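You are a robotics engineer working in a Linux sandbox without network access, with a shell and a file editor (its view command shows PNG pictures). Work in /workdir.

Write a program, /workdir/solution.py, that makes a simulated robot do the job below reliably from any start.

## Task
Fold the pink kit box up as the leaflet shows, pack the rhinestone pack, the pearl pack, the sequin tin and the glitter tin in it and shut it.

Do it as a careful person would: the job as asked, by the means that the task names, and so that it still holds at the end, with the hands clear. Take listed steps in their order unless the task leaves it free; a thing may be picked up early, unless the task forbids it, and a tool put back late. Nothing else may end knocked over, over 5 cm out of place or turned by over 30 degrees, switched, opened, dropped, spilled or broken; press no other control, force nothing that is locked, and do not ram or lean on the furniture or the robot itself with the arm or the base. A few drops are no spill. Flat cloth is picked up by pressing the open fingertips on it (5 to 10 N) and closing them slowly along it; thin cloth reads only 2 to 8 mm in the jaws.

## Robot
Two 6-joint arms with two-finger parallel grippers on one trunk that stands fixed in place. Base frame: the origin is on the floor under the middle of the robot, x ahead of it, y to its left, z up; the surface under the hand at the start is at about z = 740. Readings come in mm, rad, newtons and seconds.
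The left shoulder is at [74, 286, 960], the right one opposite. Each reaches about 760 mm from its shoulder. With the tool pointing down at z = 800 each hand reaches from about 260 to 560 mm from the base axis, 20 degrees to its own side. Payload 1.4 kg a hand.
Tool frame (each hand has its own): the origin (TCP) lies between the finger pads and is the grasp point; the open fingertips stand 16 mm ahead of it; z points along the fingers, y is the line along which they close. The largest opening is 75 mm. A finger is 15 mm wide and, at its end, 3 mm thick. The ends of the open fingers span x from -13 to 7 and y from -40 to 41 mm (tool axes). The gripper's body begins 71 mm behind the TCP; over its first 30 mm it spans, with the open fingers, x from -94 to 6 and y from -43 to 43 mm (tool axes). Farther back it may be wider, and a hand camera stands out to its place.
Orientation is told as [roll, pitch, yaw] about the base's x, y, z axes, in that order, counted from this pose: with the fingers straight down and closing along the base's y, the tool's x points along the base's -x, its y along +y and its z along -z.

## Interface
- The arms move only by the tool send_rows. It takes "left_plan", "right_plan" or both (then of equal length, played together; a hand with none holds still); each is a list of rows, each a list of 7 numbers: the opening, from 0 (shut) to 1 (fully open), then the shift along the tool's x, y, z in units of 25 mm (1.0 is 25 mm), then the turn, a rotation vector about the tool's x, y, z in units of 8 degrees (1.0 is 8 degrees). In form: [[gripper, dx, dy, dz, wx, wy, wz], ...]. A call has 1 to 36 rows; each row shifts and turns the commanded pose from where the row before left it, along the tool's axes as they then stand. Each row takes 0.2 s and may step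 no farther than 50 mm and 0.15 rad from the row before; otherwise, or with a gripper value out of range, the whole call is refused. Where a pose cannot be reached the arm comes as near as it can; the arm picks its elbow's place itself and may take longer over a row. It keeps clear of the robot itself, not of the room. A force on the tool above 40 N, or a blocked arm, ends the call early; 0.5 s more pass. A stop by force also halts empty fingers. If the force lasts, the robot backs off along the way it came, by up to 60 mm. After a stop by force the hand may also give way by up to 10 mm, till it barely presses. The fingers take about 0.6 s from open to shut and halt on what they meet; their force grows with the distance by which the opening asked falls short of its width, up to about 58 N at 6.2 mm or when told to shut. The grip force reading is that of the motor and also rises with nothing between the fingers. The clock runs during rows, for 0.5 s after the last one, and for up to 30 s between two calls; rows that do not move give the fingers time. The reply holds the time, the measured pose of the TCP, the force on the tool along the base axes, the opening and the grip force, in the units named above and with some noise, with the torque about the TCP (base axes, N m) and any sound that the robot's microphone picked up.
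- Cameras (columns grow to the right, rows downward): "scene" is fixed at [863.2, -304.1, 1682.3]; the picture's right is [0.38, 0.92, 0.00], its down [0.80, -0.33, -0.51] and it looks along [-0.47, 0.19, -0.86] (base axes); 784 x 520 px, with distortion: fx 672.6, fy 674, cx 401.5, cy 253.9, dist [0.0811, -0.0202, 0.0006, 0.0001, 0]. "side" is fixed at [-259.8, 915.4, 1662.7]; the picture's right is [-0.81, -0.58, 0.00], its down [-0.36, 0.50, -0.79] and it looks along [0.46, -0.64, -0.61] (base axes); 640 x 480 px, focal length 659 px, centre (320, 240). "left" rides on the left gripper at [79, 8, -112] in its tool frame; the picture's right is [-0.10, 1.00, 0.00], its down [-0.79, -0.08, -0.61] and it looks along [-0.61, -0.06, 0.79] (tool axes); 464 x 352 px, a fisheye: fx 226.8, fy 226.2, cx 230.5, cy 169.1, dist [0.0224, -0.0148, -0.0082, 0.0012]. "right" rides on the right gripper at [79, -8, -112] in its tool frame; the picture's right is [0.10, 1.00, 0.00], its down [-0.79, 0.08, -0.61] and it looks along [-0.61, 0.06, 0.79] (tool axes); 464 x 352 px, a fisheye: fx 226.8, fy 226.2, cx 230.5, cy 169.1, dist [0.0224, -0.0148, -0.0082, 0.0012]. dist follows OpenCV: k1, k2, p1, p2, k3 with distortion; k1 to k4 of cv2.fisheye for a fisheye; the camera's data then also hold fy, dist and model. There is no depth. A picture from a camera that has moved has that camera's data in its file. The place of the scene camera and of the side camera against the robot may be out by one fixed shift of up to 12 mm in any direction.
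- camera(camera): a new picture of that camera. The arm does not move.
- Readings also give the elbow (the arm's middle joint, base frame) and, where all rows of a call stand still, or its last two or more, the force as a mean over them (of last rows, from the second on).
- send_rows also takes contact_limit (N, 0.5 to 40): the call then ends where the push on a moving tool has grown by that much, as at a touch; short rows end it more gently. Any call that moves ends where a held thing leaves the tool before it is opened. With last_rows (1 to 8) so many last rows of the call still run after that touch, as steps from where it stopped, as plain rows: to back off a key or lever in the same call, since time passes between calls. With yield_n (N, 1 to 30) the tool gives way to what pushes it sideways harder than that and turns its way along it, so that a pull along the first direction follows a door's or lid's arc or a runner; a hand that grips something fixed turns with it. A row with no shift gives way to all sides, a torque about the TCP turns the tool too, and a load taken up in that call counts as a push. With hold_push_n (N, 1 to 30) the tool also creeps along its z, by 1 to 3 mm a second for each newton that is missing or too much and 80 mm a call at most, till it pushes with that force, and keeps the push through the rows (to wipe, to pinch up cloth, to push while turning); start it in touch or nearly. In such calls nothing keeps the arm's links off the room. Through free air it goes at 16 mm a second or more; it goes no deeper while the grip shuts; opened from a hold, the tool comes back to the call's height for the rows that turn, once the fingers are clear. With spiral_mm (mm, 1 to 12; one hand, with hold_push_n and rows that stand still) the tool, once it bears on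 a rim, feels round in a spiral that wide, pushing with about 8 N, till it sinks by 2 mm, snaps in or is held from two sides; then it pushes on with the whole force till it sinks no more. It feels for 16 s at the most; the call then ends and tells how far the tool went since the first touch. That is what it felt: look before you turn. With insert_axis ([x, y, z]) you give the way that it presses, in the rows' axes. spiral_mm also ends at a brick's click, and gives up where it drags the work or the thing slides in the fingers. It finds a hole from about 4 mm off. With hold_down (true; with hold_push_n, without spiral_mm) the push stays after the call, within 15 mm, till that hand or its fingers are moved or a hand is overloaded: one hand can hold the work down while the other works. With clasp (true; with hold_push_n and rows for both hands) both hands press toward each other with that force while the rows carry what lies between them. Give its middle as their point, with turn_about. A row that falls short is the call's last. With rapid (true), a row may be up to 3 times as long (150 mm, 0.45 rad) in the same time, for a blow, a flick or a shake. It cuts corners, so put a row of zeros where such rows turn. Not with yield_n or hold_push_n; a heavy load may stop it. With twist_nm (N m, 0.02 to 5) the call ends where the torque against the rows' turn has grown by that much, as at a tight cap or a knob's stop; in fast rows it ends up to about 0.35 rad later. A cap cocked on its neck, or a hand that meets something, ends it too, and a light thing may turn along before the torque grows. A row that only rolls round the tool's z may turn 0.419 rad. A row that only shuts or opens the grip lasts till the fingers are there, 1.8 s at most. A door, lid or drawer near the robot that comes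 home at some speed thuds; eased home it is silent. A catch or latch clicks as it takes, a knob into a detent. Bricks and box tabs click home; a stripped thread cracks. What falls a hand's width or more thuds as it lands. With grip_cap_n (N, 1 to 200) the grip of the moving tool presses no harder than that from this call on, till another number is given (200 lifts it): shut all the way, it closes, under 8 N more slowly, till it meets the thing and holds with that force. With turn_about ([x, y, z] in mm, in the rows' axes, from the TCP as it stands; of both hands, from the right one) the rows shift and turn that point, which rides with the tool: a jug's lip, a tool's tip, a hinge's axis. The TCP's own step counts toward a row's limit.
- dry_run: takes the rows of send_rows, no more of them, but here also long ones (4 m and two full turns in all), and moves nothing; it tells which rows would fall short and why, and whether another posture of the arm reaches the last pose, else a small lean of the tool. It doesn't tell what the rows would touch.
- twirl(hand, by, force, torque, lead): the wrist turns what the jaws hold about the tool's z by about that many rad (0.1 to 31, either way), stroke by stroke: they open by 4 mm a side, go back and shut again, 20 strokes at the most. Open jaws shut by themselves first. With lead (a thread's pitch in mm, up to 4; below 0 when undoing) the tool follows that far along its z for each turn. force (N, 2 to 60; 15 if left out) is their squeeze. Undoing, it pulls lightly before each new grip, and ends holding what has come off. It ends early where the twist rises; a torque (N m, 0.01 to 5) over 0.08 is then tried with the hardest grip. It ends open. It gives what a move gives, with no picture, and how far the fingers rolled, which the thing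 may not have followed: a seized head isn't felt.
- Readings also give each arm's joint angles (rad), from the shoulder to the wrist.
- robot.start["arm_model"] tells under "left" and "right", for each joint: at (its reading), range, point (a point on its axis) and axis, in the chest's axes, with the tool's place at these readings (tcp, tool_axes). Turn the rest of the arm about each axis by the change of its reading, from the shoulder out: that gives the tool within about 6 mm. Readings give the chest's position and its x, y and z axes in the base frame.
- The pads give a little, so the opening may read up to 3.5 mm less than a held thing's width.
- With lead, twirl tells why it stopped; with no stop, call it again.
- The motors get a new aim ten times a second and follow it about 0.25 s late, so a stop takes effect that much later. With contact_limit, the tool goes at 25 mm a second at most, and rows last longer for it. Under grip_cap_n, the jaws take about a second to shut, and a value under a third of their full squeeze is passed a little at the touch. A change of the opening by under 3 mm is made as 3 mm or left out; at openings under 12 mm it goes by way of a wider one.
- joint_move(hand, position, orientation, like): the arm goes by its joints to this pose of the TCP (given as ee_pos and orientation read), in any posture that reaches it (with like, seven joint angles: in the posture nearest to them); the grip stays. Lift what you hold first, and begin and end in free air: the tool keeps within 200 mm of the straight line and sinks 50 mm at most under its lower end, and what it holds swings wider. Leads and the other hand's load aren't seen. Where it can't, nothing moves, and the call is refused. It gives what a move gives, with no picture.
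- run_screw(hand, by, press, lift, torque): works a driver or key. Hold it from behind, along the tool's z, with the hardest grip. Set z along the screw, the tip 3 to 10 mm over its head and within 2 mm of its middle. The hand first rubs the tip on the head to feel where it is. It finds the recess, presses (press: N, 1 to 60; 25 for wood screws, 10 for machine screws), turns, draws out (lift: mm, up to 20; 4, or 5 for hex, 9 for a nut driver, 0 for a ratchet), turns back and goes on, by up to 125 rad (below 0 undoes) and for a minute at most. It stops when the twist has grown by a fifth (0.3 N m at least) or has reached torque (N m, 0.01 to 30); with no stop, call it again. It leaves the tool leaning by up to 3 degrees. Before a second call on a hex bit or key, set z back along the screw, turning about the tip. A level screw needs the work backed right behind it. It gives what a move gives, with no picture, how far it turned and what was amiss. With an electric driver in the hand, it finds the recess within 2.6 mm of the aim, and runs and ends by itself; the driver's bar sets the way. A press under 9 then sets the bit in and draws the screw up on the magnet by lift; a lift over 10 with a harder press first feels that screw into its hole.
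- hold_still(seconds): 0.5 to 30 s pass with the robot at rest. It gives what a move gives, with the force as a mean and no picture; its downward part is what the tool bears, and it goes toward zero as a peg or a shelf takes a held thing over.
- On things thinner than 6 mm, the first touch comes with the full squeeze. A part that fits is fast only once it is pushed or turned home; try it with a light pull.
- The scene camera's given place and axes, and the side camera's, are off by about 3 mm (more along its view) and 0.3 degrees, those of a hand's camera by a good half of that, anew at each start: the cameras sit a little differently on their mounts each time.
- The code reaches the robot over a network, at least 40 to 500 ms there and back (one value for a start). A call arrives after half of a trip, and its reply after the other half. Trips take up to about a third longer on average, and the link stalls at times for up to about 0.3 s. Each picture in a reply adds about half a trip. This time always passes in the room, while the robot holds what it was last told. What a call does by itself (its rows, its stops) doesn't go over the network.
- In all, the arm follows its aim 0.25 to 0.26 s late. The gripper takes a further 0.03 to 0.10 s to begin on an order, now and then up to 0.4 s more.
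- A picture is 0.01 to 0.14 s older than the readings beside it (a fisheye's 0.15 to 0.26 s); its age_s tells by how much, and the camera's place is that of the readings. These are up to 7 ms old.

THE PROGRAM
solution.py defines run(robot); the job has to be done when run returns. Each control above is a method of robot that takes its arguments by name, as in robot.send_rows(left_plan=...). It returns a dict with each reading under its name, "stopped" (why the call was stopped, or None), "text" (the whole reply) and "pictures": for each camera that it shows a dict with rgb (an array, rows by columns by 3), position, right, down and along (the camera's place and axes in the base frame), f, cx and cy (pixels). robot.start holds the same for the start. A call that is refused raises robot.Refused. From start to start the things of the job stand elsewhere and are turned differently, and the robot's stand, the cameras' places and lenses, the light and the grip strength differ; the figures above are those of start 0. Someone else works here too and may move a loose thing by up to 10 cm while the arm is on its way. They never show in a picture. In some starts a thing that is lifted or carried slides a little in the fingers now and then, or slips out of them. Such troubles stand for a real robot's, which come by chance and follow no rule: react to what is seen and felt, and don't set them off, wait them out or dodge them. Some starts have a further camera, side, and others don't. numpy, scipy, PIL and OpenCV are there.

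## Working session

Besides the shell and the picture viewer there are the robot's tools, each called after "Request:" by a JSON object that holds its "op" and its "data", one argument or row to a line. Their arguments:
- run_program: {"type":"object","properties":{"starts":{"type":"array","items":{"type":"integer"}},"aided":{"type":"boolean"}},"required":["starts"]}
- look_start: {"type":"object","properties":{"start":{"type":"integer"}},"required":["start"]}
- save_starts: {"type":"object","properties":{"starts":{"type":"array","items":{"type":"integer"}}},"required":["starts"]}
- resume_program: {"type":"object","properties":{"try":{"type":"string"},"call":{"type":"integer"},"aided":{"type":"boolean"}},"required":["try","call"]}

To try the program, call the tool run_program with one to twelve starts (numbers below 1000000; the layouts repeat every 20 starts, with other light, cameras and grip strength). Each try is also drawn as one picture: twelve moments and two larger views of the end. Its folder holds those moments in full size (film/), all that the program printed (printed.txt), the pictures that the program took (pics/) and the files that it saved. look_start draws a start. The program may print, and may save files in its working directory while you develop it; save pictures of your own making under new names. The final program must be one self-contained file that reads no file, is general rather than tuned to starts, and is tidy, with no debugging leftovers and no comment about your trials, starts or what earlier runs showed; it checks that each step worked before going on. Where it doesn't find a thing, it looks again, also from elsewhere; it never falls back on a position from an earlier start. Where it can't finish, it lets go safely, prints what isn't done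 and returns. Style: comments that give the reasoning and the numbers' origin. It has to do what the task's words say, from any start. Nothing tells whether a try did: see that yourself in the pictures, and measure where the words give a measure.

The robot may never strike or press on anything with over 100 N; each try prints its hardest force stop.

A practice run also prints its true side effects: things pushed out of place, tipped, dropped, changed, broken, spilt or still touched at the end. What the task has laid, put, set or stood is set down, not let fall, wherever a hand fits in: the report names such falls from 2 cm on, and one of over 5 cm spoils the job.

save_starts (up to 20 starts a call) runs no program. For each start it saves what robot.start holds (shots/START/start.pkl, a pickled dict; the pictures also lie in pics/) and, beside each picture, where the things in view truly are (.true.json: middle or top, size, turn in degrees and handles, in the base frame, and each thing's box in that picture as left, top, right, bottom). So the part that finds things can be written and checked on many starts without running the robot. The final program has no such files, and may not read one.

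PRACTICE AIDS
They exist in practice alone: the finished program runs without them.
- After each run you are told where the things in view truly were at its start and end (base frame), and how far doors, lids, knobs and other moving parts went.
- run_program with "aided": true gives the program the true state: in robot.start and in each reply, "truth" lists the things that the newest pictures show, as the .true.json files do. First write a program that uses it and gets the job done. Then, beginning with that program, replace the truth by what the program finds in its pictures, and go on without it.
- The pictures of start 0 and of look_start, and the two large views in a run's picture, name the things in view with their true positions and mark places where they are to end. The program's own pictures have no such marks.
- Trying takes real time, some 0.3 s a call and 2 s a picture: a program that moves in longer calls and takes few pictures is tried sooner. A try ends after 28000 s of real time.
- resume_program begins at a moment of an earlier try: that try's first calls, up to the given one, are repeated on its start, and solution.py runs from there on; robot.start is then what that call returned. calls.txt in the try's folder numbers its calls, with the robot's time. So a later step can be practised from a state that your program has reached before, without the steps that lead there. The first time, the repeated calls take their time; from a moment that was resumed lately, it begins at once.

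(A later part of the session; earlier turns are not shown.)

Request:
{"op": "resume_program", "data": {
  "try": "037_start10",
  "call": 642,
  "aided": true
}}

```text
start 10: the program ran to its end; ended at 1435 s after 57 calls; force stops 0; side effects: kit box lid is still touched; picture: runs/042_start10/film.png
truly, at the start (base frame, mm): pink kit box middle [385.0, 65.0, 750.0], turned -1.0 degrees; rhinestone pack middle [365.0, -179.0, 758.0], turned 112.0 degrees; pink kit box inside top [385.0, 67.0, 752.0], turned -1.0 degrees; pearl pack middle [265.0, -118.0, 758.0], turned -83.0 degrees; sequin tin middle [279.0, -210.0, 758.0], turned -78.0 degrees; glitter tin middle [260.0, -299.0, 758.0], turned 15.0 degrees; pink kit box left side middle [277.0, 67.0, 750.0], turned to -0.0 degrees (shut 90.0, open 0.0); pink kit box left front ear middle [275.0, -46.0, 750.0], turned to -0.0 degrees (shut 90.0, open 0.0); pink kit box front wall middle [383.0, -48.0, 750.0], turned to -0.0 degrees (shut 90.0, open 0.0); teal project board middle [385.0, 67.0, 744.0], turned -91.0 degrees; pink kit box wall top middle [383.0, -78.0, 750.0], turned to -0.0 degrees (shut 90.0, open 0.0); pink kit box left back ear middle [278.0, 179.0, 750.0], turned to 0.0 degrees (shut 90.0, open 0.0); pink kit box inner wall middle [382.0, -107.0, 750.0], turned to -0.0 degrees (shut 90.0, open 0.0); pink kit box back wall middle [386.0, 179.0, 750.0], turned to -0.0 degrees (shut 90.0, open 0.0); pink kit box right side middle [493.0, 64.0, 750.0], turned to -0.0 degrees (shut 90.0, open 0.0); pink kit box right front ear middle [491.0, -49.0, 750.0], turned to -0.0 degrees (shut 90.0, open 0.0)
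truly, at the end (base frame, mm): pink kit box middle [396.0, 49.0, 750.0], turned 1.0 degrees; rhinestone pack middle [365.0, -179.0, 758.0], turned 112.0 degrees; pink kit box inside top [396.0, 51.0, 752.0], turned 1.0 degrees; pearl pack middle [245.0, -117.0, 758.0], turned -88.0 degrees; sequin tin middle [279.0, -210.0, 758.0], turned -78.0 degrees; glitter tin middle [260.0, -299.0, 758.0], turned 15.0 degrees; pink kit box lid middle [395.0, 59.0, 821.0], turned to 80.8 degrees (shut 90.0, open 0.0); pink kit box lid flap middle [397.0, -20.0, 817.0], turned to 102.8 degrees (shut 90.0, open 0.0); pink kit box wall top middle [398.0, -34.0, 804.0], turned to 82.5 degrees (shut 90.0, open 0.0); pink kit box left lid wing middle [318.0, 49.0, 802.0], turned to 89.1 degrees (shut 90.0, open 0.0); pink kit box right lid wing middle [473.0, 53.0, 802.0], turned to 87.9 degrees (shut 90.0, open 0.0); pink kit box front wall middle [398.0, -38.0, 777.0], turned to 89.5 degrees (shut 90.0, open 0.0); pink kit box inner wall middle [398.0, -31.0, 778.0], turned to 96.6 degrees (shut 90.0, open 0.0); pink kit box left side middle [314.0, 47.0, 777.0], turned to 89.6 degrees (shut 90.0, open 0.0); teal project board middle [385.0, 67.0, 744.0], turned -91.0 degrees; pink kit box right side middle [477.0, 51.0, 777.0], turned to 89.5 degrees (shut 90.0, open 0.0)
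truly, parts that move: pink kit box left side turns from 90 (shut) to 0 (open) degrees: -0 at the start, -0 to 89.6 on the way, 89.6 at the end; pink kit box left front ear turns from 90 (shut) to 0 (open) degrees: -0 at the start, -0 to -0 on the way, -0 at the end; pink kit box front wall turns from 90 (shut) to 0 (open) degrees: -0 at the start, -0 to 90.4 on the way, 89.5 at the end; pink kit box wall top turns from 90 (shut) to 0 (open) degrees: -0 at the start, -0 to 82.5 on the way, 82.5 at the end; pink kit box left back ear turns from 90 (shut) to 0 (open) degrees: 0 at the start, 0 to 91.7 on the way, 91.6 at the end; pink kit box inner wall turns from 90 (shut) to 0 (open) degrees: -0 at the start, -0 to 99.3 on the way, 96.6 at the end; pink kit box back wall turns from 90 (shut) to 0 (open) degrees: -0 at the start, -0.1 to 90.5 on the way, 90.5 at the end; pink kit box right side turns from 90 (shut) to 0 (open) degrees: -0 at the start, -0 to 89.5 on the way, 89.5 at the end
left lid wing
  choose l -10 -1 0 32 settle [ 0.8 -0.8  2.1] [-0.4 -1.5  1.4] [0.62 [-0.1  1.8] +0.6] is 149.8 aim 152 d 56 w 33 N 22 -> 89.1 drift -0
lid flap
  choose l 0 1 -12 32 settle [0.3 0.9 1.6] [ 4.2 -0.4  0.9] [0.76 [-1.4  0.4] +1.8] is 172.0 aim 178 d 58 w 33 N 22 -> 103.2 drift -0
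MARK a 661
   resync None [ 0.4  1.  -0.1]
tilted (393 60 2) tilt 12 wt=81.2 iw=99.2 fw=89.6 ls=88.8 rs=89.4 lf=103.2 lbe=91.7 rbe=89.9 llw=89.1
choose sweep 1 -20 81.44415839601093
down (396 57 2) tilt 2 wt=80.7 lf=103.2 iw=98.5 fw=89.6 l=8.9 llw=89.1 rlw=86.5 ls=88.8 rs=89.4
held (396 56 2) tilt 2 wt=82.5 l=49.7 iw=96.6 fw=89.5 lf=103.0 llw=89.1 rlw=87.0 ls=88.8 rs=89.3
130 (396 51 1) l=48.5 lf=103.0 wt=82.5 llw=89.1 fw=89.5 rlw=86.7 iw=96.6 bw=90.5 ls=88.8 lbe=91.6
MARK b 676
 (396 49 1) l=56.2 lf=103.0 wt=82.5 llw=89.1 fw=89.5 rlw=87.4 iw=96.6 ls=88.8 bw=90.5 rs=89.3
    err [ 0.9 -0.3]
 (396 49 1) l=62.5 lf=103.0 wt=82.5 llw=89.1 fw=89.5 rlw=87.5 iw=96.6 ls=88.8 rs=89.3
    err [0.7 0.6]
 (396 49 1) l=67.9 lf=103.0 wt=82.5 llw=89.1 fw=89.5 rlw=87.6 iw=96.6 ls=88.8 rs=89.3
    err [0.1 0.8]
 (396 49 1) l=72.2 lf=103.0 wt=82.5 llw=89.1 fw=89.5 rlw=87.7 iw=96.6 ls=88.8 rs=89.3
    err [0.1 0.9]
 (396 49 1) l=77.8 lf=103.0 wt=82.5 llw=89.1 rlw=87.8 fw=89.5 iw=96.6 ls=88.8 rs=89.3
    err [-0.2  2.3]
 (396 49 1) l=83.5 lf=102.9 wt=82.5 iw=96.6 llw=89.1 fw=89.5 rlw=87.9 ls=88.8 rs=89.3
    err [-0.1  1.5]
 (396 49 1) l=88.8 lf=102.9 wt=82.5 iw=96.6 fw=89.5 llw=89.1 rlw=87.9 ls=89.1 rs=89.3
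    err [-0.3  1.9]
5 N (396 49 1) l=92.5 lf=102.8 wt=82.5 iw=96.6 fw=89.5 llw=89.1 ls=89.6 rlw=88.1 rs=89.5
12 N (396 49 1) l=92.6 lf=102.8 wt=82.5 iw=96.6 fw=89.5 llw=89.1 ls=89.6 rlw=88.1 rs=89.5
MARK c 696
free (396 49 1) l=80.8 lf=102.8 wt=82.5 llw=89.1 rlw=87.9 fw=89.5 iw=96.6 ls=89.6 rs=89.5
MARK end 699
```

```bash
cd /workdir
sed -n '425,458p' runs/035_start10/calls.txt | cut -c1-90
```

```text
425 876.9 s send_rows
426 878.7 s send_rows
427 880.5 s send_rows
428 882.2 s send_rows
429 884.0 s send_rows
430 885.8 s send_rows
431 893.4 s hold_still
432 893.5 s camera
433 896.7 s send_rows
434 896.8 s camera
435 901.5 s send_rows
436 907.1 s send_rows
437 907.2 s camera
438 910.7 s send_rows
439 910.8 s camera
440 912.3 s send_rows
441 913.0 s joint_move
442 920.5 s send_rows
443 928.0 s hold_still
444 928.1 s camera
445 931.9 s send_rows
446 932.0 s camera
447 936.6 s send_rows
448 941.9 s send_rows
449 949.5 s hold_still
450 949.5 s camera
451 953.0 s send_rows
452 953.0 s camera
453 960.6 s send_rows
454 968.2 s hold_still
455 968.2 s camera
456 971.9 s send_rows
457 972.0 s camera
458 977.4 s send_rows
```

```bash
cd /workdir && ls && wc -l *.py
```

```text
__pycache__
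a1.py
a10.py
a11.py
a2.py
a3.py
a4.py
a5.py
a6.py
a7.py
a8.py
a9.py
arm.py
arm_old.py
b1.py
box.py
cal19.pkl
caldata.pkl
cam.py
camc.py
dev.py
dev0.py
dev2.py
dev3.py
dev4.py
e1.py
e10.py
e11.py
e12.py
e13.py
e14.py
e15.py
e16.py
e17.py
e18.py
e19.py
e2.py
e3.py
e4.py
e5.py
e6.py
e7.py
e8.py
e9.py
flat.py
geo.py
head.py
jl.py
kin.py
lib.py
lib0.py
lv.py
mk.sh
mock.py
pics
runs
see.py
sh.py
shots
solution.py
start0
t1.py
tr.py
v
vt.py
    22 a1.py
    21 a10.py
    17 a11.py
    53 a2.py
    24 a3.py
    34 a4.py
    14 a5.py
    31 a6.py
    29 a7.py
    16 a8.py
    19 a9.py
   231 arm.py
   162 arm_old.py
     6 b1.py
    64 box.py
    28 cam.py
    47 camc.py
   135 dev.py
    22 dev0.py
   111 dev2.py
   119 dev3.py
    85 dev4.py
    36 e1.py
     7 e10.py
     8 e11.py
    26 e12.py
    12 e13.py
     9 e14.py
     6 e15.py
    14 e16.py
    10 e17.py
     8 e18.py
     7 e19.py
    21 e2.py
     9 e3.py
    17 e4.py
    18 e5.py
    28 e6.py
    15 e7.py
    34 e8.py
    17 e9.py
    35 flat.py
    92 geo.py
     8 head.py
     6 jl.py
    54 kin.py
  1099 lib.py
    82 lib0.py
    14 lv.py
    43 mock.py
   172 see.py
    12 sh.py
  1107 solution.py
     8 t1.py
     7 tr.py
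    27 vt.py
  4358 total
```

```bash
cd /workdir && cat head.py geo.py arm.py
```

```text
import math

import cv2
import numpy as np
from scipy.ndimage import map_coordinates
from scipy.optimize import least_squares
from scipy.spatial.transform import Rotation

# ---------------------------------------------------------------- geometry

X, Y, Z = np.eye(3)
DOWN = np.diag([-1.0, 1.0, -1.0])  # the tool's axes at orientation [0, 0, 0]


class Failed(Exception):
    """A step cannot be done, or did not work."""


def unit(v):
    v = np.asarray(v, float)
    return v / np.linalg.norm(v, axis=-1, keepdims=True)


def expm(w):
    return Rotation.from_rotvec(w).as_matrix()


def rotvec(R):
    return Rotation.from_matrix(R).as_rotvec()


def spin(axis, angle):
    """Rotation(s) about the x, y or z axis (0, 1, 2), in rad."""
    angle = np.asarray(angle, float)
    R = np.zeros(angle.shape + (3, 3))
    i, j = (axis + 1) % 3, (axis + 2) % 3
    R[..., axis, axis] = 1
    R[..., i, i] = R[..., j, j] = np.cos(angle)
    R[..., j, i] = np.sin(angle)
    R[..., i, j] = -R[..., j, i]
    return R


def rot(axis, degrees):
    return expm(np.multiply.outer(np.radians(degrees), unit(axis)))


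def pose(R, p):
    R, p = np.asarray(R, float), np.asarray(p, float)
    T = np.zeros(np.broadcast_shapes(R.shape[:-2], p.shape[:-1]) + (4, 4))
    T[..., :3, :3], T[..., :3, 3], T[..., 3, 3] = R, p, 1
    return T


def shift(p):
    return pose(np.eye(3), p)


def twist(x):
    return pose(expm(x[3:]), x[:3])


def inv(T):
    R = np.swapaxes(T[..., :3, :3], -1, -2)
    return pose(R, -(R @ T[..., :3, 3:])[..., 0])


def app(T, p):
    """Point(s) p moved by the pose(s) T."""
    p = np.asarray(p, float)
    if p.ndim == 1:
        return T[..., :3, :3] @ p + T[..., :3, 3]
    return p @ np.swapaxes(T[..., :3, :3], -1, -2) + T[..., None, :3, 3]


def square(M):
    """The rotation nearest to a matrix of rounded axes."""
    U, _, V = np.linalg.svd(M)
    return U @ V


def between(A, B, t):
    """Pose(s) at the fraction(s) t of the straight way from A to B."""
    turn = np.multiply.outer(t, rotvec(A[:3, :3].T @ B[:3, :3]))
    return pose(A[:3, :3] @ expm(turn), A[:3, 3] + np.multiply.outer(t, B[:3, 3] - A[:3, 3]))


def gap(A, B):
    """Distance (mm) and angle (rad) between two poses."""
    return np.linalg.norm(A[:3, 3] - B[:3, 3]), np.linalg.norm(rotvec(A[:3, :3].T @ B[:3, :3]))


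def heading(v):
    return math.degrees(math.atan2(v[1], v[0]))


def wrap(degrees):
    return (degrees + 180) % 360 - 180


# ---------------------------------------------------------------- the arms

JOINTS = [0, 1, 3, 4, 5, 6]  # the third of the seven readings is a dummy
AXES = (2, 1, 1, 1, 0, 2)  # yaw, three pitches, swing, roll
STIFFNESS = np.array([80, 80, 80, 10, 10, 10])  # N m per rad of the joints' servos
LAG = np.array([4, 15, 11, 10, 8, 7]) / 1000  # rad by which friction holds each joint back
TIP = np.array([-2.5, 0, 16])  # the middle of the fingertips' ends, in tool axes

# The readings come from the motors, so the true hand lies elsewhere. What explains that, with the
# spread expected of each part: joint zeros, joint scales, sag (rad per m of lever), backlash,
# the place of the arm's foot and that of the tool.
ERROR_SPREAD = np.r_[[0.03, 0.03, 0.03, 0.07, 0.05, 0.05], [0.008] * 6, [0.01, 0.02, 0.02, 0.08, 0.08, 0.08],
                     [0.0015] * 6, [25.0] * 3, [0.012] * 3, [1.5] * 3, [0.006] * 3]
ERROR_MEAN = np.r_[[0, 0.01, 0.01, 0.04, 0, 0], [0] * 12, [-0.0027, -0.001, -0.001, -0.0015, -0.0005, -0.0005],
                   [20, 0, 0], [0] * 9]

# Balls that cover an arm: link (upper arm, forearm, two wrist links), place on the link, radius.
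ARM_BALLS = np.array([
    [1, 130, 0, 0, 35], [1, 200, 0, 0, 35], [1, 264, 0, 0, 45], [2, 40, 0, 40, 40], [2, 90, 0, 38, 32],
    [2, 140, 0, 22, 35], [2, 195, 0, 12, 32], [2, 255, 0, -2, 49], [3, 39, 0, -26, 28], [3, 70, 0, -79, 34],
    [3, 19, 0, -79, 31], [4, 0, 0, 0, 33], [4, 0, 0, -32, 32]], float)
# Balls that cover the hand, in tool axes: place, radius, and how the ball moves with the jaws.
HAND_BALLS = np.array(
    [[-42, 0, -108, 32, 0], [84, 0, -116, 14, 0], [55, 0, -122, 8, 0], [25, 0, -128, 8, 0]]
    + [[x, s * y, z, r, s * jaw] for s in (1, -1) for x, y, z, r, jaw in [
        (-78, 27, -86, 17, 0), (-44, 27, -86, 17, 0), (-10, 27, -86, 17, 0),
        (-6, 14, -58, 14, 1), (-32, 13, -58, 14, 1), (-58, 11, -60, 13, 1), (-84, 9, -62, 11, 1),
        (-4, 9, -34, 10, 1), (-22, 8, -32, 10, 1), (-40, 7, -40, 9, 1),
        (0, 5, -14, 6, 1), (-12, 5, -14, 6, 1), (-24, 5, -17, 6, 1), (1, 3, 0, 4, 1), (-13, 3, -1, 4, 1)]], float)


class Arm:
    """One arm: its kinematics, its errors as far as they are known, and what it was last told."""

    def __init__(self, start, hand):
        self.hand, self.side = hand, 1 if hand == "left" else -1
        self.take_model(start["arm_model"][hand], pose(square(np.array(start["chest axes"]).T), start["chest position"]))
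        self.set_errors(np.zeros(len(ERROR_MEAN)))
        self.grip = 75.0
        self.touch = TIP  # where on the tool it pushes
        self.way = np.zeros(6)  # the way each joint last turned
        self.shots = []
        self.read(start)
        self.rebase()

    def take_model(self, model, chest):
        """Brings the given joints into the form: yaw, three pitches in one plane, swing, roll."""
        points = app(chest, np.array(model["point"])[JOINTS])
        axes = unit(np.array(model["axis"])[JOINTS] @ chest[:3, :3].T)
        tool = chest @ pose(square(np.array(model["tool_axes"]).T), model["tcp"])
        self.q0, self.limits = np.array(model["at"])[JOINTS], np.array(model["range"])[JOINTS]
        out = np.cross(axes[1], Z)
        out *= np.sign(out @ (points[3] - points[0]))
        self.foot = points[0] * [1, 1, 0]
        plane = pose(spin(2, math.atan2(out[1], out[0])), self.foot)
        p, a, tool = app(inv(plane), points), axes @ plane[:3, :3], inv(plane) @ tool
        forward = a[4] * np.sign(a[4] @ (p[4] - p[3]))
        wrist = p[4] + forward * (forward @ (p[5] - p[4]))  # where the last two axes cross
        pitch = [math.atan2(-v[2], v[0]) for v in (p[2] - p[1], p[3] - p[2], forward)]
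        hand = spin(1, -pitch[2]) @ tool[:3, :3] @ DOWN
        self.t0 = np.array([math.atan2(out[1], out[0]), pitch[0], pitch[1] - pitch[0], pitch[2] - pitch[1],
                            math.atan2(-hand[1, 2], hand[2, 2]), math.atan2(-hand[0, 1], hand[0, 0])])
        self.sign = np.sign([a[0, 2], a[1, 1], a[2, 1], a[3, 1], a[4] @ forward, -a[5] @ tool[:3, 2]])
        self.steps = np.array([self.foot, p[1] * [1, 0, 1], X * np.linalg.norm(p[2] - p[1]), X * np.linalg.norm(p[3] - p[2]),
                               spin(1, -pitch[2]) @ (wrist - p[3]) * [1, 0, 1], np.zeros(3)])
        self.tool = np.eye(4)
        self.tool = inv(self.links(self.q0)[5]) @ plane @ tool

    def set_errors(self, e):
        self.errors = e
        self.backlash = e[18:24]
        self.foot_error = shift(self.foot + 900 * Z) @ twist(e[24:30]) @ shift(-self.foot - 900 * Z)
        self.tool_error = twist(e[30:36])

    def read(self, reply):
        self.motors = np.array(reply[self.hand + "_joint angles"])[JOINTS]
        self.width = reply[self.hand + "_width"]
        self.force = np.array(reply[self.hand + "_force"])

    def rebase(self):
        """After a stop the robot takes the measured pose as its command."""
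        self.q_goal = self.q_sent = self.q
        self.queue, self.push, self.trim = [], np.zeros(3), np.zeros(6)
        self.q_command = self.motors.copy()
        self.command = self.nominal(self.motors)

    @property
    def q(self):
        return self.motors + self.backlash * self.way

    @property
    def pose(self):
        return self.fk(self.q)

    @property
    def goal(self):
        return self.fk(self.q_goal)

    def links(self, q):
        t = self.t0 + self.sign * (np.asarray(q) - self.q0)
        frames, T = [], np.eye(4)
        for i, axis in enumerate(AXES):
            T = T @ pose(spin(axis, t[..., i]), self.steps[i])
            frames.append(T)
        return frames

    def nominal(self, q):
        """The tool's pose as the robot reckons it."""
        return self.links(q)[5] @ self.tool

    def levers(self, q):
        """Lever (m) of the hand's weight about each joint."""
        frames = self.links(q)
        weight = app(frames[5] @ self.tool, [-35, 0, -110])
        return self.sign * np.stack([(np.cross(weight - T[..., :3, 3], -Z) * T[..., :3, axis]).sum(-1)
                                     for T, axis in zip(frames, AXES)], -1) / 1000

    def bend(self, q):
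        e = self.errors
        return e[:6] + e[6:12] * (q - self.q0) + e[12:18] * self.levers(q)

    def true_links(self, q):
        return [self.foot_error @ T for T in self.links(q + self.bend(q))]

    def fk(self, q):
        """The tool's true pose."""
        return self.true_links(q)[5] @ self.tool @ self.tool_error

    def ik(self, G):
        """Joint angles for true pose(s), and how far (rad) they stay from the joints' ends."""
        F = inv(self.foot_error) @ G @ inv(self.tool @ self.tool_error)
        w = F[..., :3, 3] - self.foot
        yaw = np.arctan2(w[..., 1], w[..., 0])
        R = spin(2, -yaw) @ F[..., :3, :3]
        pitch = np.arctan2(R[..., 0, 2], R[..., 2, 2])
        swing = np.arcsin(np.clip(-R[..., 1, 2], -1, 1))
        roll = np.arctan2(R[..., 1, 0], R[..., 1, 1])
        offset = spin(1, pitch) @ self.steps[4] + self.steps[1]
        out, down = np.hypot(w[..., 0], w[..., 1]) - offset[..., 0], offset[..., 2] - w[..., 2]
        l1, l2 = self.steps[2, 0], self.steps[3, 0]
        stretch = (out ** 2 + down ** 2 - l1 ** 2 - l2 ** 2) / (2 * l1 * l2)
        elbow = np.arccos(np.clip(stretch, -1, 1))
        shoulder = np.arctan2(down, out) - np.arctan2(l2 * np.sin(elbow), l1 + l2 * np.cos(elbow))
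        t = np.stack([yaw, shoulder, elbow, pitch - shoulder - elbow, swing, roll], -1)
        true = self.q0 + self.sign * (t - self.t0)
        q = true - self.bend(true - self.bend(true))
        spare = np.minimum(q - self.limits[:, 0], self.limits[:, 1] - q).min(-1)
        return q, np.minimum(spare, 3 * (0.97 - stretch))  # a straight elbow counts as an end

    def balls(self, q, width, nominal=False):
        """Middles and radii of the balls that cover arm and hand."""
        frames = self.links(q) if nominal else self.true_links(q)
        arm = [app(frames[int(b[0])], b[1:4])[..., None, :] for b in ARM_BALLS]
        hand = HAND_BALLS[:, :3] + np.outer(HAND_BALLS[:, 4] * width / 2, Y)
        return np.concatenate(arm + [app(frames[5] @ self.tool, hand)], -2), np.r_[ARM_BALLS[:, 4], HAND_BALLS[:, 3]]

    def line(self, A, B, step):
        """Joint angles, one set a row, along the straight line between two poses."""
        distance, angle = gap(A, B)
        n = max(1, math.ceil(distance / step - 0.05), math.ceil(angle / min(0.1, step / 100)))
        q, spare = self.ik(between(A, B, np.arange(1, n + 1) / n))
        if spare.min() < 0.035:
            raise Failed(f"the {self.hand} arm does not reach {B[:3, 3].round()}")
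        return list(q)

    def swing(self, q0, q1, step=40):
        """Joint angles, one set a row, straight in the joints."""
        distance, angle = gap(self.fk(q0), self.fk(q1))
        n = max(1, math.ceil(1.2 * distance / step), math.ceil(angle / 0.09), math.ceil(np.abs(q1 - q0).max() / 0.1))
        return list(np.linspace(q0, q1, n + 1)[1:])

    def add(self, path, push=None, grip=None):
        """Queues these joint angles. The push (N) and the opening (mm) change evenly on the way."""
        start = np.r_[self.push, self.grip]
        self.push = self.push if push is None else np.asarray(push, float)
        self.grip = self.grip if grip is None else grip
        for q, rest in zip(path, np.linspace(start, np.r_[self.push, self.grip], len(path) + 1)[1:]):
            self.queue.append((q, rest[:3], rest[3]))
        self.q_goal = self.queue[-1][0]
        return self

    def to(self, G=None, step=30, push=None, grip=None, rows=1):
        """Queues a straight move, in rows that change the push by 3 N at most."""
        A = self.goal
        G = A if G is None else G
        rows = max(rows, 0 if push is None else math.ceil(np.linalg.norm(push - self.push) / 3))
        path = self.line(A, G, step)
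        if len(path) < rows:
            path = list(self.ik(between(A, G, np.arange(1, rows + 1) / rows))[0])
        return self.add(path, push, grip)

    def give(self, q, push):
        """How far the soft joints are bent by pushing with this force at the fingertip."""
        frames = self.true_links(q)
        tip = app(frames[5] @ self.tool, self.touch)
        torques = [(np.cross(tip - T[..., :3, 3], push) * T[..., :3, axis]).sum(-1) for T, axis in zip(frames, AXES)]
        return self.sign * np.stack(torques, -1) / 1000 / STIFFNESS

    def rows(self, count):
        """The next rows of the queue. Each joint is told more by what friction, backlash and the push take."""
        rows, steps, self.queue = [], self.queue[:count], self.queue[count:]
        for q, push, grip in steps + steps[-1:] * (count - len(steps)):
            self.way = np.clip(self.way + (q - self.q_sent) / 0.002, -1, 1)
            self.q_sent = q
            self.q_command = np.clip(q + (LAG - self.backlash) * self.way + self.give(q, push) + self.trim,
                                     self.limits[:, 0] + 0.02, self.limits[:, 1] - 0.02)
            T = self.nominal(self.q_command)
            distance, angle = gap(self.command, T)
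            T = between(self.command, T, min(1, 49 / max(distance, 1e-6), 0.147 / max(angle, 1e-6)))
            step, self.command = inv(self.command) @ T, T
            rows.append([float(v) for v in np.r_[np.clip(grip / 75, 0, 1), step[:3, 3] / 25,
                                                 np.degrees(rotvec(step[:3, :3])) / 8]])
        return rows

    def calibrate(self):
        """Fits the errors to the shots: tool poses seen by the hand camera, each with its weight matrix."""
        motors, ways, seen, weights = (np.array(x) for x in zip(*self.shots))
        unseen, at_start = inv(seen), self.nominal(self.q0)[:3, 3]

        def misfit(x):
            self.set_errors(ERROR_MEAN + x * ERROR_SPREAD)
            T = self.fk(np.vstack([motors + self.backlash * ways, self.q0]))
            D = unseen @ T[:-1]
            e = weights @ np.concatenate([D[:, :3, 3], rotvec(D[:, :3, :3])], 1)[..., None]
            # In the start posture the fingertips are only some millimetres from their reading.
            return np.r_[e.ravel(), (T[-1, :3, 3] - at_start) / 7, x]

        fit = least_squares(misfit, (self.errors - ERROR_MEAN) / ERROR_SPREAD, loss="soft_l1", f_scale=2.5)
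        return np.linalg.norm(misfit(fit.x)[:6 * len(seen)].reshape(-1, 6), axis=1)
```

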